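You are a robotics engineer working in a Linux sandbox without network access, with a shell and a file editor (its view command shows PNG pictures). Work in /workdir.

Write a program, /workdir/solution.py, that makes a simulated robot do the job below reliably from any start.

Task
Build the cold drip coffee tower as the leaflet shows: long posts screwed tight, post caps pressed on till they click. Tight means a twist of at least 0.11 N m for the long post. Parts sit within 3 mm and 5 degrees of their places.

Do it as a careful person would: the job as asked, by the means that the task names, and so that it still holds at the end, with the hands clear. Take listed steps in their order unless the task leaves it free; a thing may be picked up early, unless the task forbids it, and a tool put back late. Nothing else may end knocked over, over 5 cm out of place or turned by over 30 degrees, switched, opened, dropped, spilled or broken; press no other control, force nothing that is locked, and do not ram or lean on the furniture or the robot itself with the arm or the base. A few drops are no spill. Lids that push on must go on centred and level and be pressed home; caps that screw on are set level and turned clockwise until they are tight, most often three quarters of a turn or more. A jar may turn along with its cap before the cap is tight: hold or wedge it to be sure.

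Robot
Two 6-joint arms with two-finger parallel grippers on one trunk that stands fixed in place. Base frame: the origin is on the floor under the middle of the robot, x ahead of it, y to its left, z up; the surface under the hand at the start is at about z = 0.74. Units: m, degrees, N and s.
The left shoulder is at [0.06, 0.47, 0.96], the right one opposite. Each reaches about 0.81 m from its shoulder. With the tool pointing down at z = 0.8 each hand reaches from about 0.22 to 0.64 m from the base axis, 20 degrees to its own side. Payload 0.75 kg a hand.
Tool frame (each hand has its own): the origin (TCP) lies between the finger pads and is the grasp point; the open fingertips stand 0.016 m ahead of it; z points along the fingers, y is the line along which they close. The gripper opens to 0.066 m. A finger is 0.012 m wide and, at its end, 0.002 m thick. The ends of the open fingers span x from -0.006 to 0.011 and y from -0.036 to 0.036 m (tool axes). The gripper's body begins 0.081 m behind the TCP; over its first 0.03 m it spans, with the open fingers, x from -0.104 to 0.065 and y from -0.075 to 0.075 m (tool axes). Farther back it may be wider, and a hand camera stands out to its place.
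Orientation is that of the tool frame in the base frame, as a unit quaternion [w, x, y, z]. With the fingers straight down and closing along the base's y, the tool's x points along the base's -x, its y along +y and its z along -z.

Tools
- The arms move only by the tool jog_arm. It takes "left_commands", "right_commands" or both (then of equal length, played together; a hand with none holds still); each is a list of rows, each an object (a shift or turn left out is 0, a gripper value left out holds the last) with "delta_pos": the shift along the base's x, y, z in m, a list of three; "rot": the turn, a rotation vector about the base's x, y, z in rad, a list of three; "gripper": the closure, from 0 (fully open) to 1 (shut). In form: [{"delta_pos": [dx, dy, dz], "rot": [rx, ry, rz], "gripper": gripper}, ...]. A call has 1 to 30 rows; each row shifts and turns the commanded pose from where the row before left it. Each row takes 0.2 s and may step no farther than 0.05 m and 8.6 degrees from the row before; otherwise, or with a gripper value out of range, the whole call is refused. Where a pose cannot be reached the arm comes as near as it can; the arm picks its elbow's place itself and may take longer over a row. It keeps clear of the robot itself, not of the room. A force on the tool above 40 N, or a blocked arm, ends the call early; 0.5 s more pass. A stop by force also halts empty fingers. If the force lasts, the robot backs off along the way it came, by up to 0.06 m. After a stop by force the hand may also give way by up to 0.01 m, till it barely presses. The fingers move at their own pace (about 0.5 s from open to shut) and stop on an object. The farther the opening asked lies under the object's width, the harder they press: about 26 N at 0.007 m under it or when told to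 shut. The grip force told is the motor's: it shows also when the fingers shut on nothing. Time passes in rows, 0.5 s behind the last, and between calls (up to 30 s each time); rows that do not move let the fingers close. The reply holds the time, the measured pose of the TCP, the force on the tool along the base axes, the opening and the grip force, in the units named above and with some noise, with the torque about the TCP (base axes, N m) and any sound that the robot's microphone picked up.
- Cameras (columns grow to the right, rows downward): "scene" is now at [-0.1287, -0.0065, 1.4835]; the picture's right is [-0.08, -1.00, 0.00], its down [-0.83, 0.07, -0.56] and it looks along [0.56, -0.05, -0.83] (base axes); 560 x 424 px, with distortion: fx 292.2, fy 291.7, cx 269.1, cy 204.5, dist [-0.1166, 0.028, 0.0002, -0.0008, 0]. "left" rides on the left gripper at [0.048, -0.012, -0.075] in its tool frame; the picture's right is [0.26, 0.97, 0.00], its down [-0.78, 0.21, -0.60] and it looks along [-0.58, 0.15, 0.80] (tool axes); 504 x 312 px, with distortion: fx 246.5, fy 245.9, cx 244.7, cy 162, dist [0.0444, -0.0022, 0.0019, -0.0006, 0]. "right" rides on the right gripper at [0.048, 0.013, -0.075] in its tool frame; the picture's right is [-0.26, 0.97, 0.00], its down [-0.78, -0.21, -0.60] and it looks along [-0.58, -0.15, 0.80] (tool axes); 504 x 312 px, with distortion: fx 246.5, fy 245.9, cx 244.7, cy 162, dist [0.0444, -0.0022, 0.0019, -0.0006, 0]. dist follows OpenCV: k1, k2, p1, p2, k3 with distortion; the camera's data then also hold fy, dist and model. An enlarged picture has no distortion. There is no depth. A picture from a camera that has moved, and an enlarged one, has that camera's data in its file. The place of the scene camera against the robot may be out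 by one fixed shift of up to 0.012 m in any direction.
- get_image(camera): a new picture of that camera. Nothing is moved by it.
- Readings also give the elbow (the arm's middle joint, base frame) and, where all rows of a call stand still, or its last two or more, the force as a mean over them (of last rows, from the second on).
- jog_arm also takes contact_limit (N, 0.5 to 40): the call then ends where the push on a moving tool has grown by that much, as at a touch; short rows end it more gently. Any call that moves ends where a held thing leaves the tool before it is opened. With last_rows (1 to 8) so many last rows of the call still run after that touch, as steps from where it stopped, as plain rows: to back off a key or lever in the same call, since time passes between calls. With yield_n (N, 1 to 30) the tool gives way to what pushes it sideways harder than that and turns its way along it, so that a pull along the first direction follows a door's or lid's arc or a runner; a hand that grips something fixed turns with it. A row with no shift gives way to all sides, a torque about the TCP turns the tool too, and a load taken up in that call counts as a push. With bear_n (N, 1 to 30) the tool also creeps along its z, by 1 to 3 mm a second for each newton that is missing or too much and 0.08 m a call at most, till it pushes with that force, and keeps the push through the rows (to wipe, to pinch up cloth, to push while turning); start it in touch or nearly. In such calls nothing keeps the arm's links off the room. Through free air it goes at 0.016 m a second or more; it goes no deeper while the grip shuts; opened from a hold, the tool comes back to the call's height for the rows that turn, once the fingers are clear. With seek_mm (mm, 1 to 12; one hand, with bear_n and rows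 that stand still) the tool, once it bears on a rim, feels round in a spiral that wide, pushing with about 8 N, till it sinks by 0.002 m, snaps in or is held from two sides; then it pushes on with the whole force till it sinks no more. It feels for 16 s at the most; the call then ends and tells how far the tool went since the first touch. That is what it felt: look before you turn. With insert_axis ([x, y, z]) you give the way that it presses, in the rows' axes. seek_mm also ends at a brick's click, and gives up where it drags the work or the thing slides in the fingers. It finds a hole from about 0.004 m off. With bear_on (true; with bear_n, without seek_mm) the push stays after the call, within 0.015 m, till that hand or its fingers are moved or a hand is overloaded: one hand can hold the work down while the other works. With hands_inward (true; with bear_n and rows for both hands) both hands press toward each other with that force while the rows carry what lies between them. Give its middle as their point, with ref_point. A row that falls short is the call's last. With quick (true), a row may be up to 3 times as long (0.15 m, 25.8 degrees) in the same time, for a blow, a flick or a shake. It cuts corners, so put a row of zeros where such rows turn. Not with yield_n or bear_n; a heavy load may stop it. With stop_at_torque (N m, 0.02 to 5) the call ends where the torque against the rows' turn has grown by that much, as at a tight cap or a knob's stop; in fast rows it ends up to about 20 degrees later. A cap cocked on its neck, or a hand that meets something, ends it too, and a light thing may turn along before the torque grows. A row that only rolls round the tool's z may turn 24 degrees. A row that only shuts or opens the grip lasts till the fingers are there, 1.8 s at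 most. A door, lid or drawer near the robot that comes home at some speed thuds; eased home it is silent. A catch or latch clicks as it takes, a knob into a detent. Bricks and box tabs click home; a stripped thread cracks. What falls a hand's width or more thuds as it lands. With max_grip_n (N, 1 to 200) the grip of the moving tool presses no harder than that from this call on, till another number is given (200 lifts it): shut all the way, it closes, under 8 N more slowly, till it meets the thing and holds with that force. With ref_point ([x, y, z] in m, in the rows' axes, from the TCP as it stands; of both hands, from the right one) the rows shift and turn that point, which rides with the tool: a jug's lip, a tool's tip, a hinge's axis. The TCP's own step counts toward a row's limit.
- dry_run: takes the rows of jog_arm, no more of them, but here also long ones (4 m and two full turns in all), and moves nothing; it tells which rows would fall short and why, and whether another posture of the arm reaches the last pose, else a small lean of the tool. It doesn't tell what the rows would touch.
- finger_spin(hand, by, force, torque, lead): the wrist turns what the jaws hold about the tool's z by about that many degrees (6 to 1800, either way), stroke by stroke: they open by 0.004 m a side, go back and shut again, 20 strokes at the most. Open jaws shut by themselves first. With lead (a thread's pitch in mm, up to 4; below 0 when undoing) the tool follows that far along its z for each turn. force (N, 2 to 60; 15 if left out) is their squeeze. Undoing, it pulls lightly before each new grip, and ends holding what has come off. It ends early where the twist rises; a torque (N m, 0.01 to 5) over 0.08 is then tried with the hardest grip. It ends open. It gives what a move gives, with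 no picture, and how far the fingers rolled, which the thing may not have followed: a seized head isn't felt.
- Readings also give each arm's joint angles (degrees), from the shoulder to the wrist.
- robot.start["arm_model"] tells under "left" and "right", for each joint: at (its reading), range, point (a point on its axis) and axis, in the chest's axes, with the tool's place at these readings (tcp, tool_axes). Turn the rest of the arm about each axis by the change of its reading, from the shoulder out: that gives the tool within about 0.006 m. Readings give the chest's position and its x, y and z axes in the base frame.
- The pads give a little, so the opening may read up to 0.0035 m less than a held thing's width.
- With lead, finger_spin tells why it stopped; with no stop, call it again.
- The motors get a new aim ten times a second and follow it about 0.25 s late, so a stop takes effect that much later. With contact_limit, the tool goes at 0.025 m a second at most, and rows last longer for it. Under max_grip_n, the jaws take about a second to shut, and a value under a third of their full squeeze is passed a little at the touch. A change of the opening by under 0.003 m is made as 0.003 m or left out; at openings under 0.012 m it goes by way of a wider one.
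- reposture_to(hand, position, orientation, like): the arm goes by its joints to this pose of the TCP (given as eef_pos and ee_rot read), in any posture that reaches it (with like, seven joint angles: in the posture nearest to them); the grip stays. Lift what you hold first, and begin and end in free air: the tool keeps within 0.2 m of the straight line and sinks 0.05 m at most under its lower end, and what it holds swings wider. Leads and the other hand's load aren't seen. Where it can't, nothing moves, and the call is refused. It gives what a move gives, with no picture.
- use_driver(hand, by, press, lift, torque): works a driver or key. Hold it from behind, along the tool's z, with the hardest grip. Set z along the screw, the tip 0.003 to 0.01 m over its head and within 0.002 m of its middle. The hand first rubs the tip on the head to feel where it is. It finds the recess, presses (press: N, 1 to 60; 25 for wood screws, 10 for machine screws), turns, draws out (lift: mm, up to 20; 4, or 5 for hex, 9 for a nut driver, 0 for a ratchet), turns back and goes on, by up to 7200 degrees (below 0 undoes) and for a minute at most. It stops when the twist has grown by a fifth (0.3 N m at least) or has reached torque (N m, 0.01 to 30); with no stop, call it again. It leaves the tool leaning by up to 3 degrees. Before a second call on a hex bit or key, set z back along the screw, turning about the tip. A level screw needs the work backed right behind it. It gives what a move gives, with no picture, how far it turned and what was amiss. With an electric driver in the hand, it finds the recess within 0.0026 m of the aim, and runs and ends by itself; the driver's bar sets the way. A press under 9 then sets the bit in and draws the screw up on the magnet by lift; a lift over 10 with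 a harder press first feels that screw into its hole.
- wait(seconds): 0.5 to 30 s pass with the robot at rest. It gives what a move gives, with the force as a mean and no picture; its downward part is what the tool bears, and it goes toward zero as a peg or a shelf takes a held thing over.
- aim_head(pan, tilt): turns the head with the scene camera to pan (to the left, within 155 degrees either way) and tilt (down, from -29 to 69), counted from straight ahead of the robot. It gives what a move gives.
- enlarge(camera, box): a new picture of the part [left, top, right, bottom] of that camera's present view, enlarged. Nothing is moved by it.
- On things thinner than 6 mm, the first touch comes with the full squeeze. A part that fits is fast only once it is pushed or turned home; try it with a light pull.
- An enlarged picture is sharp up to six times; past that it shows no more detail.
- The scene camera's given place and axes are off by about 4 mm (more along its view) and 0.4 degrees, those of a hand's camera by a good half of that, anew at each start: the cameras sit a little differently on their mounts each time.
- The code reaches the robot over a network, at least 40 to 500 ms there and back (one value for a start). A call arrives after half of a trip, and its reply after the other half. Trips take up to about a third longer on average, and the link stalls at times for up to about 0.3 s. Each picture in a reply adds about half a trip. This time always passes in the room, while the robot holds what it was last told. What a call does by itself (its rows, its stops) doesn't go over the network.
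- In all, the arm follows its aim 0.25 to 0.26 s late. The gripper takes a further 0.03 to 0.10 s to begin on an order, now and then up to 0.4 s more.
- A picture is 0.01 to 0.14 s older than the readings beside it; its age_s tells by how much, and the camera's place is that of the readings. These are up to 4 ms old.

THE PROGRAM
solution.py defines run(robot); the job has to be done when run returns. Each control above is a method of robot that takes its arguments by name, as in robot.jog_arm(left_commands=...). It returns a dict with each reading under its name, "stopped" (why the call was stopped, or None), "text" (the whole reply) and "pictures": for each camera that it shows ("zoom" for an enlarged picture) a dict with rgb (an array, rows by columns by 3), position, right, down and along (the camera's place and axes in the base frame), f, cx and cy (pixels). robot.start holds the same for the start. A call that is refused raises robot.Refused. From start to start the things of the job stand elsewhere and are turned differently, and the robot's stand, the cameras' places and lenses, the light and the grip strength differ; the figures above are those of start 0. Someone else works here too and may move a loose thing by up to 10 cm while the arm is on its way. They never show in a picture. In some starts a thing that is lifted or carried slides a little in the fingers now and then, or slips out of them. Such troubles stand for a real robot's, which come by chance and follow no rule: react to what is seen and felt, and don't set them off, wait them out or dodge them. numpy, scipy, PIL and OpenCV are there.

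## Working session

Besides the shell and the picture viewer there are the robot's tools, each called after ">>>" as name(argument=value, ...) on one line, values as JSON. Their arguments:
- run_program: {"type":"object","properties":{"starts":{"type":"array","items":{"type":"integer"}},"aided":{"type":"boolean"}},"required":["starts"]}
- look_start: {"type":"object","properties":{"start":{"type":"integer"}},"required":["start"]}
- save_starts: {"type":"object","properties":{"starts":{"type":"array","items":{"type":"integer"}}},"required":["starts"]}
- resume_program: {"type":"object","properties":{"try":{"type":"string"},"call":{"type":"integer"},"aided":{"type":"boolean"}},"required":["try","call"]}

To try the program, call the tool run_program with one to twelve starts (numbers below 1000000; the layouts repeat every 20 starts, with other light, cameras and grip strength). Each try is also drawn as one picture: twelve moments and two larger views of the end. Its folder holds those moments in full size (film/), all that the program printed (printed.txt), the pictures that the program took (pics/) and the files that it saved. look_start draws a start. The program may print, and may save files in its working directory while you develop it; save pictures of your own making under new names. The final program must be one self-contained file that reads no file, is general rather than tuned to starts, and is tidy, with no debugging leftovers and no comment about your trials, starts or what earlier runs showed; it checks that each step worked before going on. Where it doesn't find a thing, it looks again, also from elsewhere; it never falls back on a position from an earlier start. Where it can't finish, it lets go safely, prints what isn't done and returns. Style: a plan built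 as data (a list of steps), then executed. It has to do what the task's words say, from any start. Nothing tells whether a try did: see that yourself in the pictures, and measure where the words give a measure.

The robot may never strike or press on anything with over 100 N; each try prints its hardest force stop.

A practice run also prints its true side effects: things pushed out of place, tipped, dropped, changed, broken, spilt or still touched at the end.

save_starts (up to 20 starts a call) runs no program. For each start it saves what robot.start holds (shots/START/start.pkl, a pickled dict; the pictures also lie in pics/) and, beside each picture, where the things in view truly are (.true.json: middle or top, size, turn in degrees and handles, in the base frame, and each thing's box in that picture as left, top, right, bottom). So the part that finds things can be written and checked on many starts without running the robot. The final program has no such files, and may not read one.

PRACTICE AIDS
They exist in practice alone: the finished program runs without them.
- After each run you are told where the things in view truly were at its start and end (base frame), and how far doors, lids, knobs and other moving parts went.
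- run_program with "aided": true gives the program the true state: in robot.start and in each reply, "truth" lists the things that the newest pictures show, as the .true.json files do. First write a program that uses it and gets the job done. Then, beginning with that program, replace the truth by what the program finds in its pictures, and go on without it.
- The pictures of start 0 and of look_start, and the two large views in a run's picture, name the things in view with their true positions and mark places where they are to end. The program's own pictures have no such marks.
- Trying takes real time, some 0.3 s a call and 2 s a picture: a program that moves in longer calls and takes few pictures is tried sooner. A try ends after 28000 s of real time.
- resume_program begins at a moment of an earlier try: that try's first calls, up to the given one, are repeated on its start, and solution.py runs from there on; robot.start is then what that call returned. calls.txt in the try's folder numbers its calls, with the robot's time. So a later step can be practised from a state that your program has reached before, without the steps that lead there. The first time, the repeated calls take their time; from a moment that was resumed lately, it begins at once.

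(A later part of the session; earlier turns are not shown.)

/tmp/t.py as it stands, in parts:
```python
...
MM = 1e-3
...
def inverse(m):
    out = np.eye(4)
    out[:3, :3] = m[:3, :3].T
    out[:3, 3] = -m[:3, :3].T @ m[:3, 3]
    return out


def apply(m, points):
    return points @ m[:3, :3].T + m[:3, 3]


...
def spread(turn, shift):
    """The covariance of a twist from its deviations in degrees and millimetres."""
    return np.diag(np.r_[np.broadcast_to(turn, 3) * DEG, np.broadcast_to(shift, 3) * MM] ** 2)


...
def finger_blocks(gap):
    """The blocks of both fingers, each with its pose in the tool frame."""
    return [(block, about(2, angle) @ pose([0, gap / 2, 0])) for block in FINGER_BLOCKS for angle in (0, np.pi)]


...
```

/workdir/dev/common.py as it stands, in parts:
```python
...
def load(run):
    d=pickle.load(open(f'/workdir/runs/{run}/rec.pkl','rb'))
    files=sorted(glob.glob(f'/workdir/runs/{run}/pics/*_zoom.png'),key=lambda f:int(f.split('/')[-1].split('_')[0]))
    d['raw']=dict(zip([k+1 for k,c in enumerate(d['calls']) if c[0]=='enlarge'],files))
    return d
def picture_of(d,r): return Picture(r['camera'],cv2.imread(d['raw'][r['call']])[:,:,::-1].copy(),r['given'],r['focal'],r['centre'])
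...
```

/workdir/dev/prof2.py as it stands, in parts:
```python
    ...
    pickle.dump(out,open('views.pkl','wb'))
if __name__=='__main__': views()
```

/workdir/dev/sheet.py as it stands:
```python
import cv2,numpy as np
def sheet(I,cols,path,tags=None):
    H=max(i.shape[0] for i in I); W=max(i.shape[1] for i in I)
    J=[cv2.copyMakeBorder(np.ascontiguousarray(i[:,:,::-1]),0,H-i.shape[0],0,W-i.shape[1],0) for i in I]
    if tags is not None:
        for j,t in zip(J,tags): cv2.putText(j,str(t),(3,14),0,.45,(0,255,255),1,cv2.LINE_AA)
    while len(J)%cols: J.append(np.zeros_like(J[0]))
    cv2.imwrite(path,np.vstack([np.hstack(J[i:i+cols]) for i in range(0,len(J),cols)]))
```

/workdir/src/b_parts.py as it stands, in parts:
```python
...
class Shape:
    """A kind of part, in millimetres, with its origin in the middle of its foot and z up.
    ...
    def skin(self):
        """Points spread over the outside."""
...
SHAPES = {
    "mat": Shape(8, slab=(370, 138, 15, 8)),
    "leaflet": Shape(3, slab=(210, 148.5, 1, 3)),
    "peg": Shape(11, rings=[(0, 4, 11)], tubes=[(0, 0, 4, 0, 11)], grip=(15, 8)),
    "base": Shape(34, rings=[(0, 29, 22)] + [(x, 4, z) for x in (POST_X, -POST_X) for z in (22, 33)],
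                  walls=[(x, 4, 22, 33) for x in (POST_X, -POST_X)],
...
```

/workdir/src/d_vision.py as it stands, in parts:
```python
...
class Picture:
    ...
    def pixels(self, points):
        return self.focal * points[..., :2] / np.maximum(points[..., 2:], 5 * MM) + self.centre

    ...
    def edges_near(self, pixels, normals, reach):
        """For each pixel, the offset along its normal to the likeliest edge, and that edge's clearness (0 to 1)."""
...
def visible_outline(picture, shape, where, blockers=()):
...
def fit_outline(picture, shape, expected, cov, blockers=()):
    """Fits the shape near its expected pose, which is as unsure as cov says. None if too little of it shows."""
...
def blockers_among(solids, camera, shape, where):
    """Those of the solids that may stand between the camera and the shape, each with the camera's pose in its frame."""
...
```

```bash
cd /workdir/dev; grep -n "stem" ../runs/015_start2/log.txt | grep "look left\|look right\|LEG" | head -40 | cut -c1-200; cat > /tmp/z.py <<'E'
import sys; sys.path.insert(0,'/workdir/dev')
from common import *
def crop(run,call,kind,pad=25,size=520,draw=False):
    d=load(run); r=[r for r in d['rec'] if r['call']==call][0]; pic=picture_of(d,r)
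    k,W=[(k,W) for k,W,c in r['parts'] if k==kind][0]; px=pic.pixels(apply(inverse(r['cam'])@W,SHAPES[k].skin()))
    c=(px.min(0)+px.max(0))/2; half=np.ptp(px,axis=0).max()/2+pad; s=size/2/half
    M=np.array([[s,0,size/2-s*c[0]],[0,s,size/2-s*c[1]]]); im=cv2.warpAffine(pic.rgb,M,(size,size),flags=cv2.INTER_CUBIC)
    if draw:
        for p in visible_outline(pic,SHAPES[k],inverse(r['cam'])@W).pixels: cv2.circle(im,tuple(np.round(M@np.r_[p,1]).astype(int).tolist()),1,(0,255,0),-1)
    return im
I=[];N=[]
for a in sys.argv[1:]:
    run,c=a.split(':'); I.append(crop(run,int(c),'stem filter',draw=True)); N.append(a)
sheet(I,3,'/workdir/pics/a.png',N)
E
```

```text
118:[149 244] look left 338 *longpo:0.93/89/1.4 filter:0.95/85/1.0 stemfi:0.82/22/1.0
311:[374 538] LEG stem filter left RELAY cost 23.4 grasp lean 110 from [584. 342. 757.] [-13.  56.  59.   4.  56. -21.] to [465. 347. 763.] [-17.  35.  99.  -4.  35.  16.]
313:[377 550] look left 395 MOVED *stemfi:0.74/110/1.9
316:[380 552] look left 344 *stemfi:0.73/105/0.1
320:[385 558] look left 329 MOVED *stemfi:0.70/72/2.7
323:[388 561] look left 402 *stemfi:0.74/74/0.9
327:[391 564] look left 402 MOVED *stemfi:0.70/48/2.0
332:[399 574] look left 410 *stemfi:0.84/80/1.1
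337:[408 578] LEG stem filter left RELAY cost 15.3 grasp lean 75 from [464. 345. 764.] [-20.  59.  54.   4.  92.   8.] to [317.  48. 746.] [ -81.   63.   65.   65.   97. -133.]
339:[410 587] look left 406 *stemfi:0.82/94/1.3
342:[413 590] look left 349 *stemfi:0.83/83/0.8
344:[416 593] look left 336 *stemfi:0.81/52/1.0
347:[419 596] look left 406 *stemfi:0.78/50/0.9
351:[423 605] look left 406 shelf:0.80/34/2.6 longpo:1.00/18/1.1 cap:0.78/77/1.1 MOVED *stemfi:0.73/62/1.6
362:[443 641] look left 362 base:1.00/34/0.9 waterc:0.89/100/0.9 !*stemfi:0.41/58/0.9 !*stemfi:0.37/85/1.3 !*stemfi:0.37/123/1.0 !*stemfi:0.38/133/1.3 !*stemfi:0.36/114/1.9 !*stemfi:0.50/97/2.3 !*stem
366:[446 653] look left 369 base:1.00/46/0.7 shortp:1.00/14/0.3 *waterc:0.96/136/0.5 !stemfi:0.38/81/0.8 lid:0.91/188/0.3 cap:0.94/81/1.4
369:[449 656] look left 311 base:1.00/35/0.2 shortp:1.00/20/0.4 shortp:1.00/14/0.6 *waterc:0.99/142/0.2 !stemfi:0.59/80/2.2 lid:0.91/172/0.2 cap:0.90/39/1.0
373:[454 662] look left 297 base:1.00/31/0.1 !stemfi:0.58/86/4.1 lid:0.88/146/0.1 cap:1.00/14/0.2 *waterc:1.00/131/1.8
376:[457 666] look left 348 base:1.00/37/0.3 shortp:1.00/16/0.2 !stemfi:0.41/69/1.7 *waterc:0.98/134/0.9
386:[468 680] look left 369 base:1.00/105/0.5 *waterc:0.99/137/0.8 !stemfi:0.00/37/0.0 cap:1.00/38/1.7
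392:[480 705] look left 362 base:1.00/36/0.5 waterc:0.97/129/0.7 !*stemfi:0.49/46/1.4 !*stemfi:0.44/80/2.7 !*stemfi:0.45/85/0.4 !*stemfi:0.32/158/2.2 !*stemfi:0.45/168/0.5 !*stemfi:0.33/160/0.9 !*stem
395:[484 720] look right 362 base:1.00/37/1.1 shelf:0.75/77/2.3 shortp:0.87/97/1.8 shortp:0.84/97/1.3 lid:0.88/129/0.4 !*stemfi:0.43/64/1.4 !*stemfi:0.55/14/0.5 !*stemfi:0.34/97/1.6 !*stemfi:0.25/52/0
397:[486 725] look right 362 shelf:1.00/84/0.8 cap:0.94/81/0.6 !*stemfi:0.49/56/0.6 !*stemfi:0.52/80/1.7 !*stemfi:0.43/105/1.3 !*stemfi:0.52/164/1.5 !*stemfi:0.41/41/1.1 !*stemfi:0.45/33/1.2 !*stemfi:
400:[489 739] look left 362 base:0.82/40/0.5 cap:0.89/80/1.4 !*stemfi:0.46/141/2.5 !*stemfi:0.15/54/0.4 !*stemfi:0.32/148/1.7 !*stemfi:0.44/141/3.0 !*stemfi:0.40/66/1.0 !*stemfi:0.34/129/2.8 !*stemfi:
402:[491 744] look left 362 waterc:0.92/100/0.7 !*stemfi:0.49/52/0.7 !*stemfi:0.39/159/1.9 !*stemfi:0.41/84/1.5 !*stemfi:0.51/163/1.8 !*stemfi:0.26/171/0.8 !*stemfi:0.38/126/1.4 !*stemfi:0.36/134/2.9 
405:[495 760] look right 362 shelf:0.93/221/1.5 !*stemfi:0.43/133/0.9 !*stemfi:0.47/45/1.7 !*stemfi:0.38/49/1.0 !*stemfi:0.48/108/2.6 !*stemfi:0.24/34/3.6 !*stemfi:0.27/44/0.4 !*stemfi:0.31/62/1.3 !*s
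407:[497 765] look right 362 !*stemfi:0.41/107/1.1 !*stemfi:0.47/94/0.9 !*stemfi:0.48/72/2.0 !*stemfi:0.36/135/1.9 !*stemfi:0.37/138/1.0 !*stemfi:0.46/68/1.1 !*stemfi:0.30/159/1.2 !*stemfi:0.47/87/1.7
410:[500 778] look left 362 !*stemfi:0.36/46/1.3 !*stemfi:0.40/35/0.8 !*stemfi:0.44/18/2.7 !*stemfi:0.18/107/1.2 !*stemfi:0.27/96/0.6 !*stemfi:0.36/22/2.8 *stemfi:0.80/16/3.1 !*stemfi:0.21/156/0.9 *st
412:[502 783] look left 362 *stemfi:0.75/32/1.4 !*stemfi:0.48/32/1.3 !*stemfi:0.39/153/2.0 !*stemfi:0.52/155/1.7 !*stemfi:0.47/159/0.9 !*stemfi:0.56/84/0.9 !*stemfi:0.45/133/1.1 !*stemfi:0.48/164/0.8 
419:[517 814] look left 362 base:1.00/38/0.8 waterc:0.95/128/0.3 !*stemfi:0.49/79/3.1 !*stemfi:0.40/81/2.6 !*stemfi:0.41/85/0.7 !*stemfi:0.28/161/0.7 !*stemfi:0.43/168/0.8 !*stemfi:0.38/159/0.8 !*stem
422:[521 829] look right 362 base:1.00/35/0.3 shelf:0.80/117/1.0 shortp:0.89/97/1.0 shortp:0.82/98/1.2 lid:0.81/130/0.5 !*stemfi:0.41/74/1.1 !*stemfi:0.29/49/0.3 !*stemfi:0.58/123/1.0 !*stemfi:0.44/79
424:[523 834] look right 362 shelf:0.99/82/0.8 cap:0.95/81/0.6 !*stemfi:0.56/71/1.7 !*stemfi:0.43/105/1.2 !*stemfi:0.33/61/1.7 !*stemfi:0.45/58/0.4 !*stemfi:0.42/40/1.9 !*stemfi:0.48/164/1.1 !*stemfi:
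427:[526 848] look left 362 base:0.78/41/0.6 cap:0.97/80/1.1 !*stemfi:0.47/141/1.7 !*stemfi:0.31/149/1.2 !*stemfi:0.15/54/0.6 !*stemfi:0.15/108/1.0 !*stemfi:0.27/145/2.7 !*stemfi:0.49/85/1.7 !*stemfi:
429:[528 852] look left 362 waterc:0.92/102/0.8 !*stemfi:0.45/54/1.0 !*stemfi:0.46/159/2.1 !*stemfi:0.42/88/1.2 !*stemfi:0.44/57/3.8 !*stemfi:0.46/47/1.6 !*stemfi:0.42/159/1.6 !*stemfi:0.55/142/1.2 !*
432:[532 868] look right 362 shelf:0.90/221/1.2 !*stemfi:0.32/54/2.3 !*stemfi:0.35/46/0.9 !*stemfi:0.26/131/2.3 !*stemfi:0.50/100/2.8 !*stemfi:0.23/33/0.5 !*stemfi:0.28/44/0.3 !*stemfi:0.13/116/0.9 !*
434:[534 872] look right 362 !*stemfi:0.52/92/1.1 !*stemfi:0.45/56/2.0 !*stemfi:0.45/130/2.0 !*stemfi:0.38/135/0.5 !*stemfi:0.51/31/0.7 !*stemfi:0.42/46/2.2 !*stemfi:0.42/144/1.9 !*stemfi:0.44/125/0.7
437:[537 885] look left 362 !*stemfi:0.39/39/2.2 !*stemfi:0.47/34/0.8 !*stemfi:0.24/97/1.8 !*stemfi:0.18/98/1.4 !*stemfi:0.39/36/3.5 !*stemfi:0.35/57/2.8 !*stemfi:0.20/156/0.7 !*stemfi:0.49/31/2.0 *st
439:[539 890] look left 362 *stemfi:0.68/38/1.4 !*stemfi:0.49/31/0.7 !*stemfi:0.49/75/3.0 !*stemfi:0.45/131/1.1 !*stemfi:0.49/168/1.2 !*stemfi:0.43/156/1.5 !*stemfi:0.47/155/2.1 !*stemfi:0.50/159/1.6 
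446:[554 919] look left 362 base:1.00/38/0.7 waterc:0.94/126/0.6 !*stemfi:0.38/74/3.5 !*stemfi:0.43/80/2.7 !*stemfi:0.42/85/1.0 !*stemfi:0.40/166/0.6 !*stemfi:0.31/160/1.6 !*stemfi:0.35/159/0.9 !*stem
451:[560 939] look right 362 shelf:1.00/81/0.8 cap:0.97/81/0.4 !*stemfi:0.48/81/1.7 !*stemfi:0.48/93/3.9 !*stemfi:0.38/102/1.4 !*stemfi:0.32/98/2.6 !*stemfi:0.43/121/1.2 !*stemfi:0.47/164/2.0 !*stemfi
```

```bash
cd /workdir/dev; python3 /tmp/z.py 015_start2:313 015_start2:316 015_start2:339 015_start2:342 015_start0:340 015_start0:355
```

```text
Traceback (most recent call last):
  File "/tmp/z.py", line 13, in <module>
    run,c=a.split(':'); I.append(crop(run,int(c),'stem filter',draw=True)); N.append(a)
                                 ~~~~^^^^^^^^^^^^^^^^^^^^^^^^^^^^^^^^^^^^
  File "/tmp/z.py", line 4, in crop
    d=load(run); r=[r for r in d['rec'] if r['call']==call][0]; pic=picture_of(d,r)
                   ~~~~~~~~~~~~~~~~~~~~~~~~~~~~~~~~~~~~~~~~^^^
IndexError: list index out of range
```

View /workdir/pics/a.png

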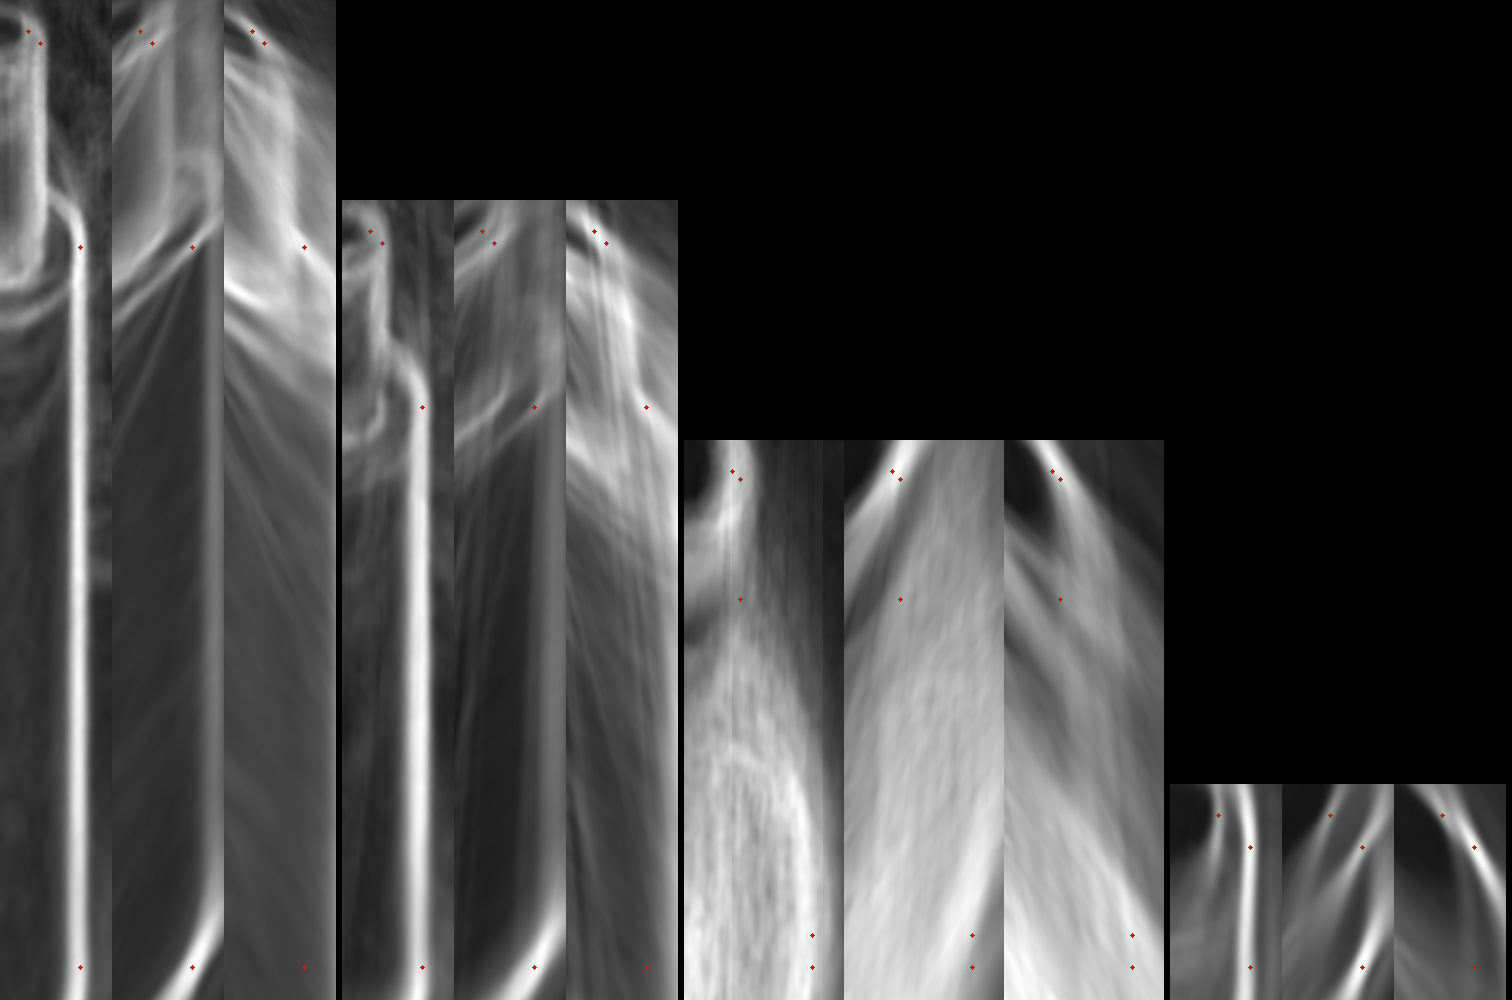

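```bash
cd /workdir/dev; python3 /tmp/z.py 015_start2:377 015_start2:380 015_start2:410 015_start2:413 015_start0:412 015_start0:427
```

```text
(no output)
```

View /workdir/pics/a.png

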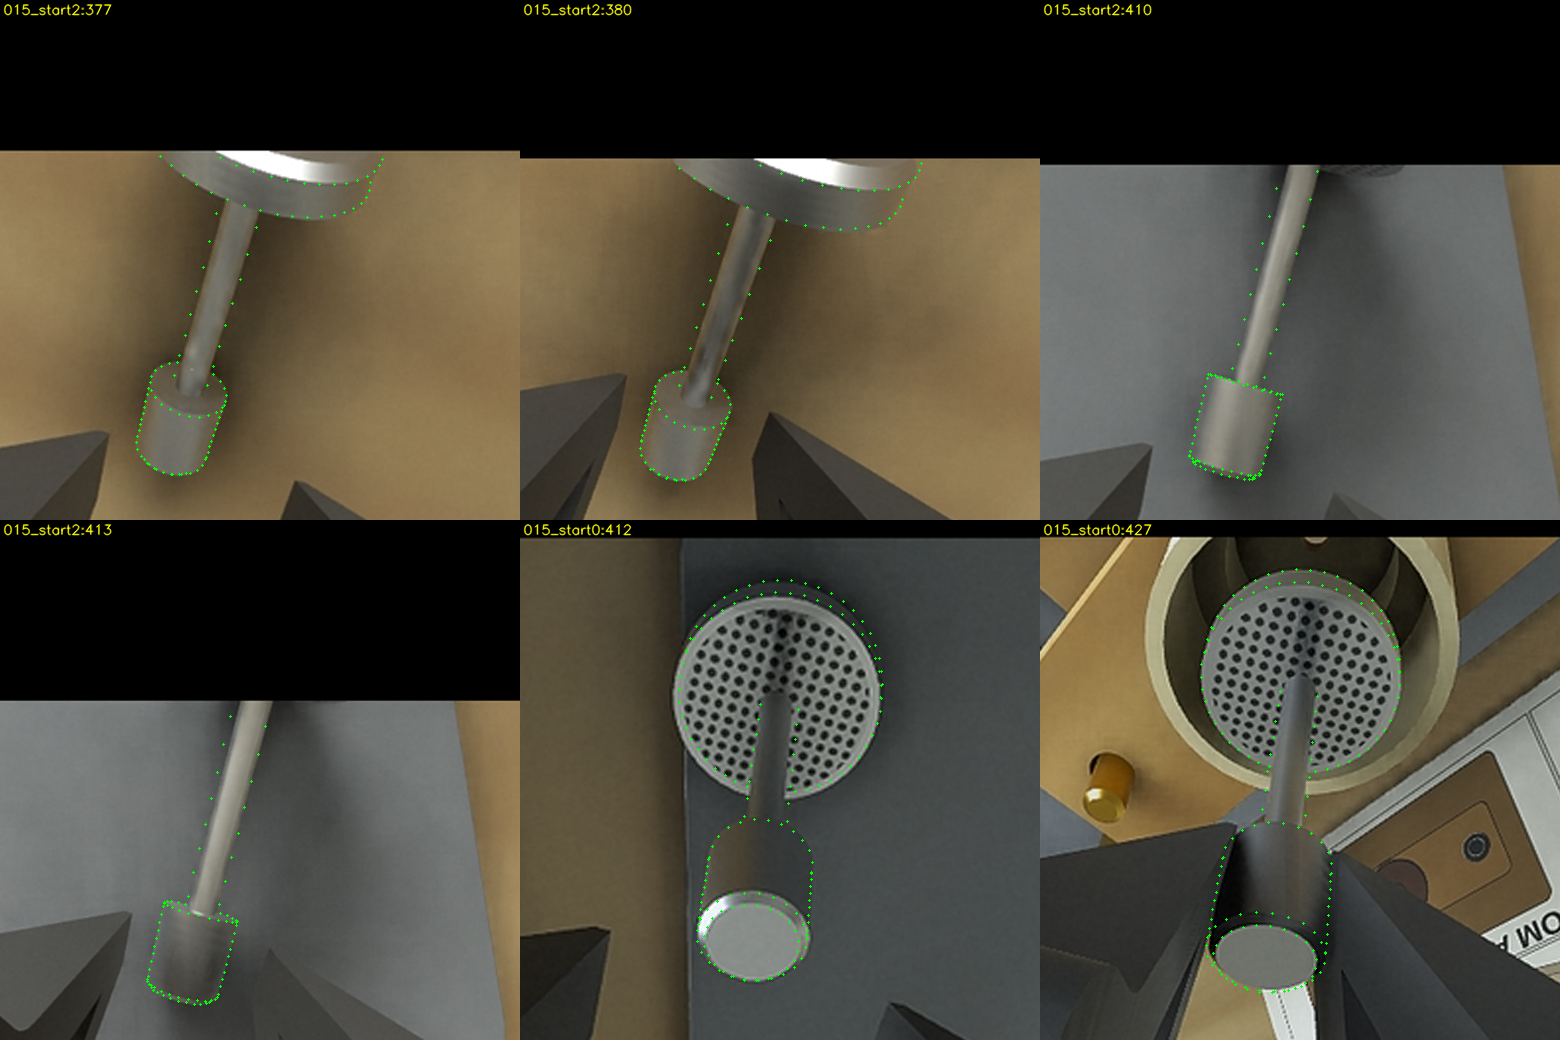

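```bash
cd /workdir/dev; cat > stemfit.py <<'E'
from common import *
from scipy.optimize import least_squares
def mk(p):
    r0,zc,R,zt,rod,kb,kr,kc,tr=p
    return Shape(62, rings=[(0,r0,0),(0,R,zc),(0,R,zt),(0,kr,kb),(0,kr,62-kc),(0,tr,62)],walls=[(0,rod,zt+2,kb),(0,kr,kb,62-kc)],
        tubes=[(0,0,r0,0,zt),(0,0,R,zc,zt),(0,0,rod,0,kb),(0,0,kr,kb,62-kc)],grip=(61,14),waist=54,tint=(0,0,0))
views=[]
for run in sorted(glob.glob('/workdir/runs/01[45]_start*')):
    run=run.split('/')[-1]; d=load(run)
    for r in d['rec']:
        if r['camera']=='scene' or r['call'] not in d['raw']: continue
        for i,wh,sup,cnt,good in r['fits']:
            if i>=0 and r['parts'][i][0]=='stem filter' and sup>.68 and cnt>80 and r['focal']/wh[2,3]*MM>1.8:
                hand=r['cam']@inverse(r['given'])@r['reading'][r['camera']]
                bl=blockers_among([(b,hand@m) for b,m in finger_blocks(r['gap'][r['camera']])]+[(SHAPES[k],W) for k,W,_ in r['parts'] if k not in('stem filter','mat','peg')],r['cam'],SHAPES['stem filter'],r['cam']@wh)
                views.append((picture_of(d,r),wh,bl,run,r['call']))
print(len(views))
def score(p,V):
    S=mk(p); out=[]
    for pic,wh,bl,*_ in V:
        f=fit_outline(pic,S,wh,spread(1.5,1.0),bl)
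        if f is None: continue
        o=visible_outline(pic,S,f.where,bl); off,cl=pic.edges_near(o.pixels,o.normals,2.5)
        out.append((f.support,np.mean(cl*np.exp(-.5*(off/.5)**2))))
    return np.mean(out,0)
p=np.array([14,2,16,6,2,46,7,1,6.]); V=views[::max(len(views)//36,1)]
best=score(p,V); print(best)
for it in range(2):
  for k,st in enumerate([.5,.5,.25,.5,.25,.5,.15,.3,.3]):
    for s in (1,-1):
        for n in range(4):
            q=p.copy(); q[k]+=s*st; sc=score(q,V)
            if sc[1]>best[1]+5e-4: p,best=q,sc
            else: break
  print(p,best,flush=True)
E
time timeout 550 python3 stemfit.py
```

```text
89
[0.88 0.71]
[14.   1.5 16.   6.   2.5 46.   7.   1.   6. ] [0.93 0.79]
[14.5  1.5 16.   6.   2.5 46.   7.   1.   6. ] [0.93 0.79]
real	1m40.905s
user	1m32.519s
sys	0m3.113s
```

```bash
cd /workdir/dev; cat > shapefit.py <<'E'
from common import *
def views_of(kind,n=36,minc=50):
    views=[]
    for run in sorted(glob.glob('/workdir/runs/01[45]_start*')):
        run=run.split('/')[-1]; d=load(run)
        for r in d['rec']:
            if r['camera']=='scene' or r['call'] not in d['raw']: continue
            for i,wh,sup,cnt,good in r['fits']:
                if i>=0 and r['parts'][i][0]==kind and sup>.68 and cnt>minc and r['focal']/wh[2,3]*MM>1.8: views.append((d,r,i,wh,run))
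    out=[]
    for d,r,i,wh,run in views[::max(len(views)//n,1)]:
        hand=r['cam']@inverse(r['given'])@r['reading'][r['camera']]
        bl=blockers_among([(b,hand@m) for b,m in finger_blocks(r['gap'][r['camera']])]+[(SHAPES[k],W) for j,(k,W,_) in enumerate(r['parts']) if j!=i and k not in('mat','peg')],r['cam'],SHAPES[kind],r['cam']@wh)
        out.append((picture_of(d,r),wh,bl,run,r['call']))
    return out
def score(S,V):
    out=[]
    for pic,wh,bl,*_ in V:
        f=fit_outline(pic,S,wh,spread(1.0,.7),bl)
        if f is None: continue
        o=visible_outline(pic,S,f.where,bl); off,cl=pic.edges_near(o.pixels,o.normals,2.5)
        out.append((f.support,np.mean(cl*np.exp(-.5*(off/.5)**2))))
    return np.mean(out,0)
def descend(mk,p,steps,V,its=2):
    p=np.array(p,float); best=score(mk(p),V); print(p,best)
    for it in range(its):
        for k,st in enumerate(steps):
            for s in (1,-1):
                for n in range(5):
                    q=p.copy(); q[k]+=s*st; sc=score(mk(q),V)
                    if sc[1]>best[1]+1e-3: p,best=q,sc
                    else: break
        print(p,best,flush=True)
    return p
def show(S,V,n=6,size=520):
    I=[]
    for pic,wh,bl,run,call in V[::max(len(V)//n,1)][:n]:
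        f=fit_outline(pic,S,wh,spread(1.0,.7),bl); px=pic.pixels(apply(f.where,S.skin()))
        c=(px.min(0)+px.max(0))/2; half=np.ptp(px,axis=0).max()/2+15; s=size/2/half
        M=np.array([[s,0,size/2-s*c[0]],[0,s,size/2-s*c[1]]]); im=cv2.warpAffine(pic.rgb,M,(size,size),flags=cv2.INTER_CUBIC)
        o=visible_outline(pic,S,f.where,bl); off,cl=pic.edges_near(o.pixels,o.normals,2.5)
        for p,a,b in zip(o.pixels,off,cl): cv2.circle(im,tuple(np.round(M@np.r_[p,1]).astype(int).tolist()),1 if abs(a)<1 and b>.3 else 2,(0,255,0) if abs(a)<1 and b>.3 else (255,0,0),-1)
        I.append(im)
    return I
if __name__=='__main__':
    I=[]
    for k in sys.argv[1:]: I+=show(SHAPES[k],views_of(k),6//len(sys.argv[1:]) if len(sys.argv)<4 else 3)
    sheet(I,3,'/workdir/pics/a.png',['']*len(I))
E
time python3 shapefit.py lid "water cup" carafe
```

```text
real	0m6.043s
user	0m5.002s
sys	0m0.571s
```

View /workdir/pics/a.png

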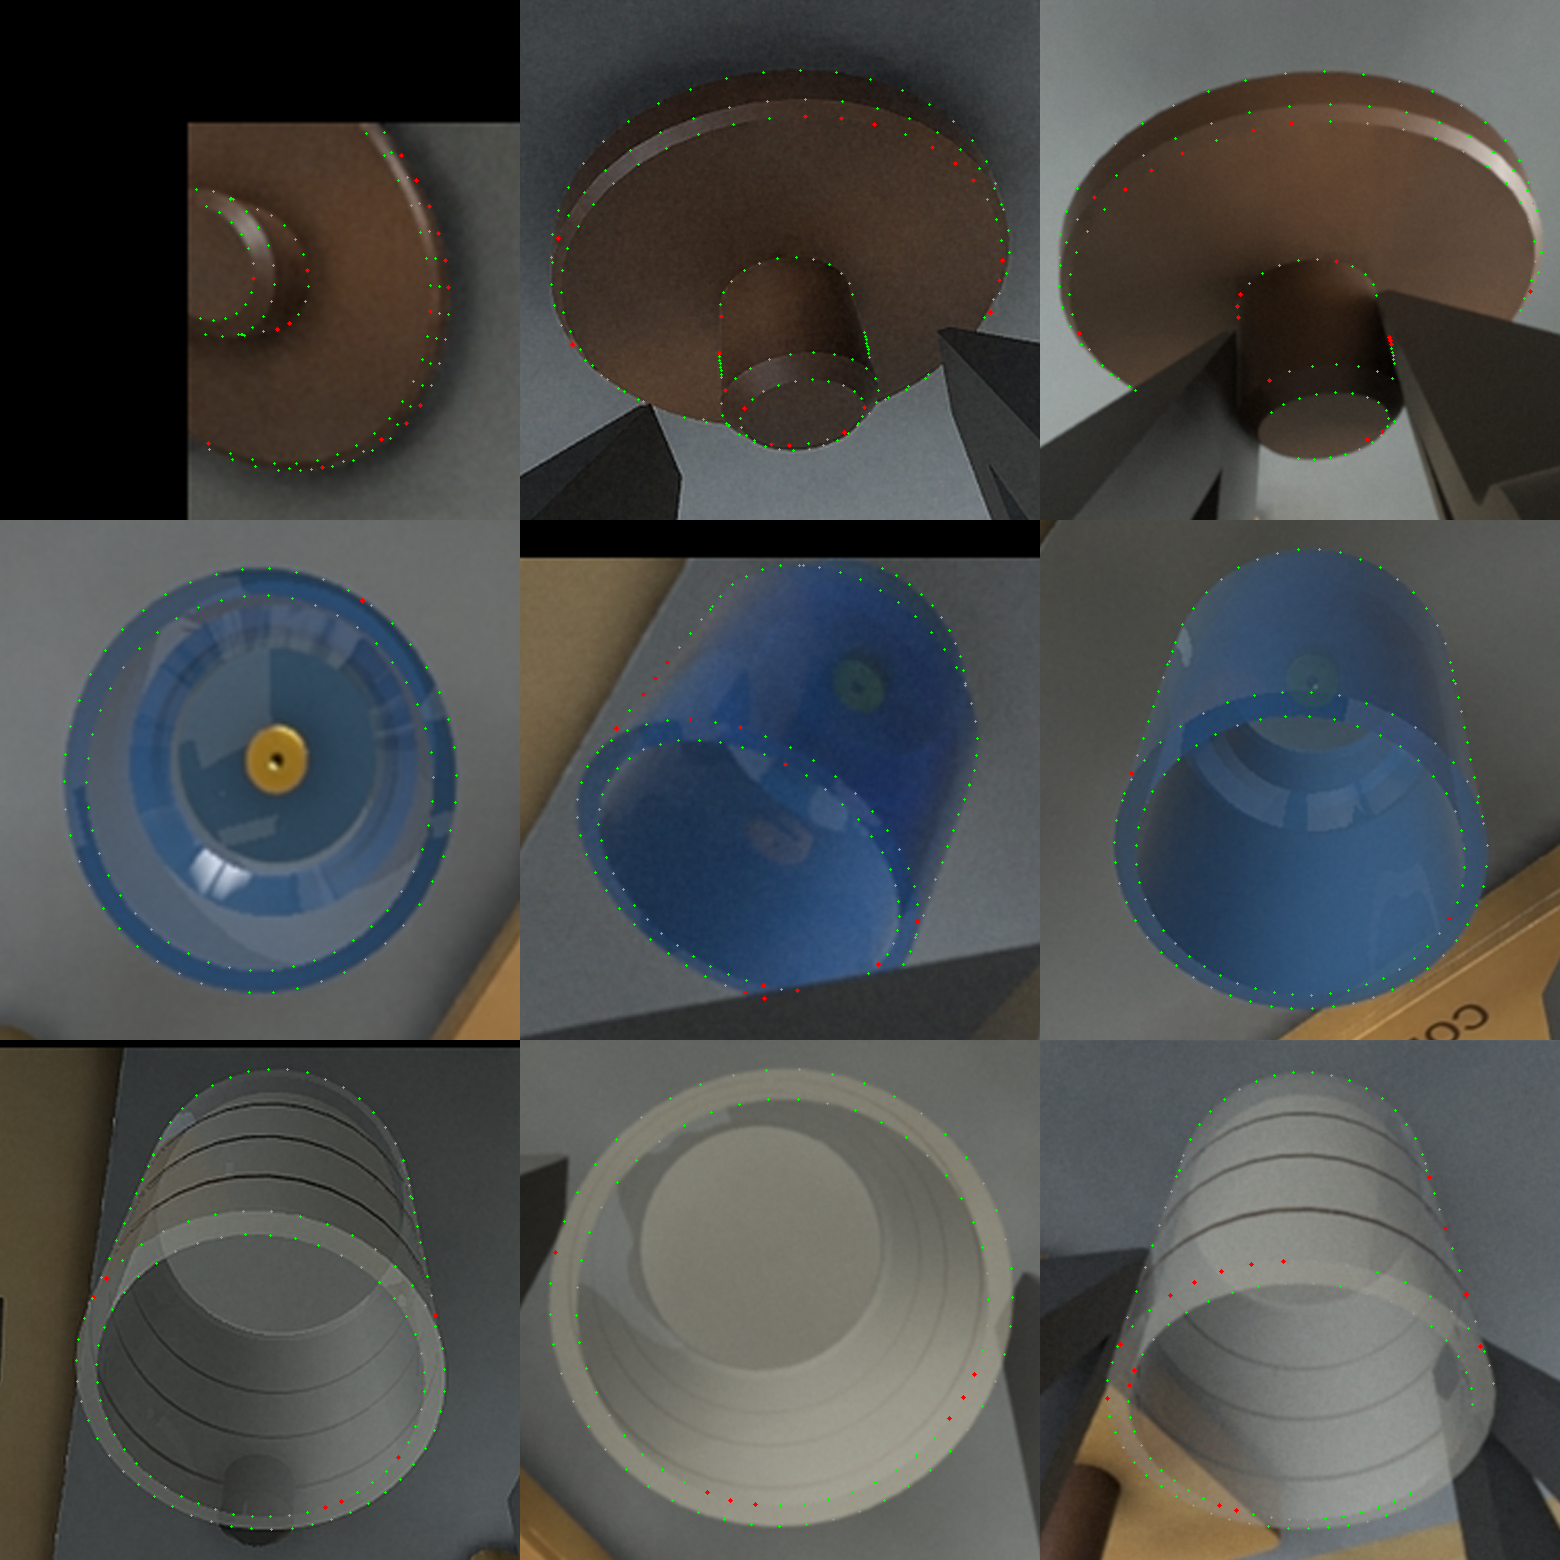

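```bash
cd /workdir/dev; cat > /tmp/pf.py <<'E'
import sys; sys.path.insert(0,'/workdir/dev')
from shapefit import *
k=sys.argv[1]; sh,h=(90,117) if k=='long post' else (70,92)
def mk(p):
    R,s,r,c,t,b=p
    return Shape(h,rings=[(0,R,b),(0,R,s),(0,r,h-c),(0,t,h)],walls=[(0,R,b,s),(0,r,s,h-c)],tubes=[(0,0,R,b,s),(0,0,r,s,h-c)])
descend(mk,[10,sh,5,1.5,3.5,0],[.15,.4,.15,.4,.3,.4],views_of(k))
E
(timeout 500 python3 /tmp/pf.py "long post" > /tmp/a1 &  timeout 500 python3 /tmp/pf.py "short post" > /tmp/a2; wait); cat /tmp/a1 /tmp/a2; python3 shapefit.py "long post" "short post" cap
```

```text
[10.  90.   5.   1.5  3.5  0. ] [0.95 0.78]
[10.  90.   5.   1.5  3.5 -0.4] [0.95 0.78]
[10.  90.   5.   1.5  3.5 -0.4] [0.95 0.78]
[10.  70.   5.   1.5  3.5  0. ] [0.93 0.72]
[10.  70.   5.   1.5  3.5 -0.8] [0.93 0.73]
[10.  69.6  5.   1.5  3.5 -2. ] [0.93 0.75]
```

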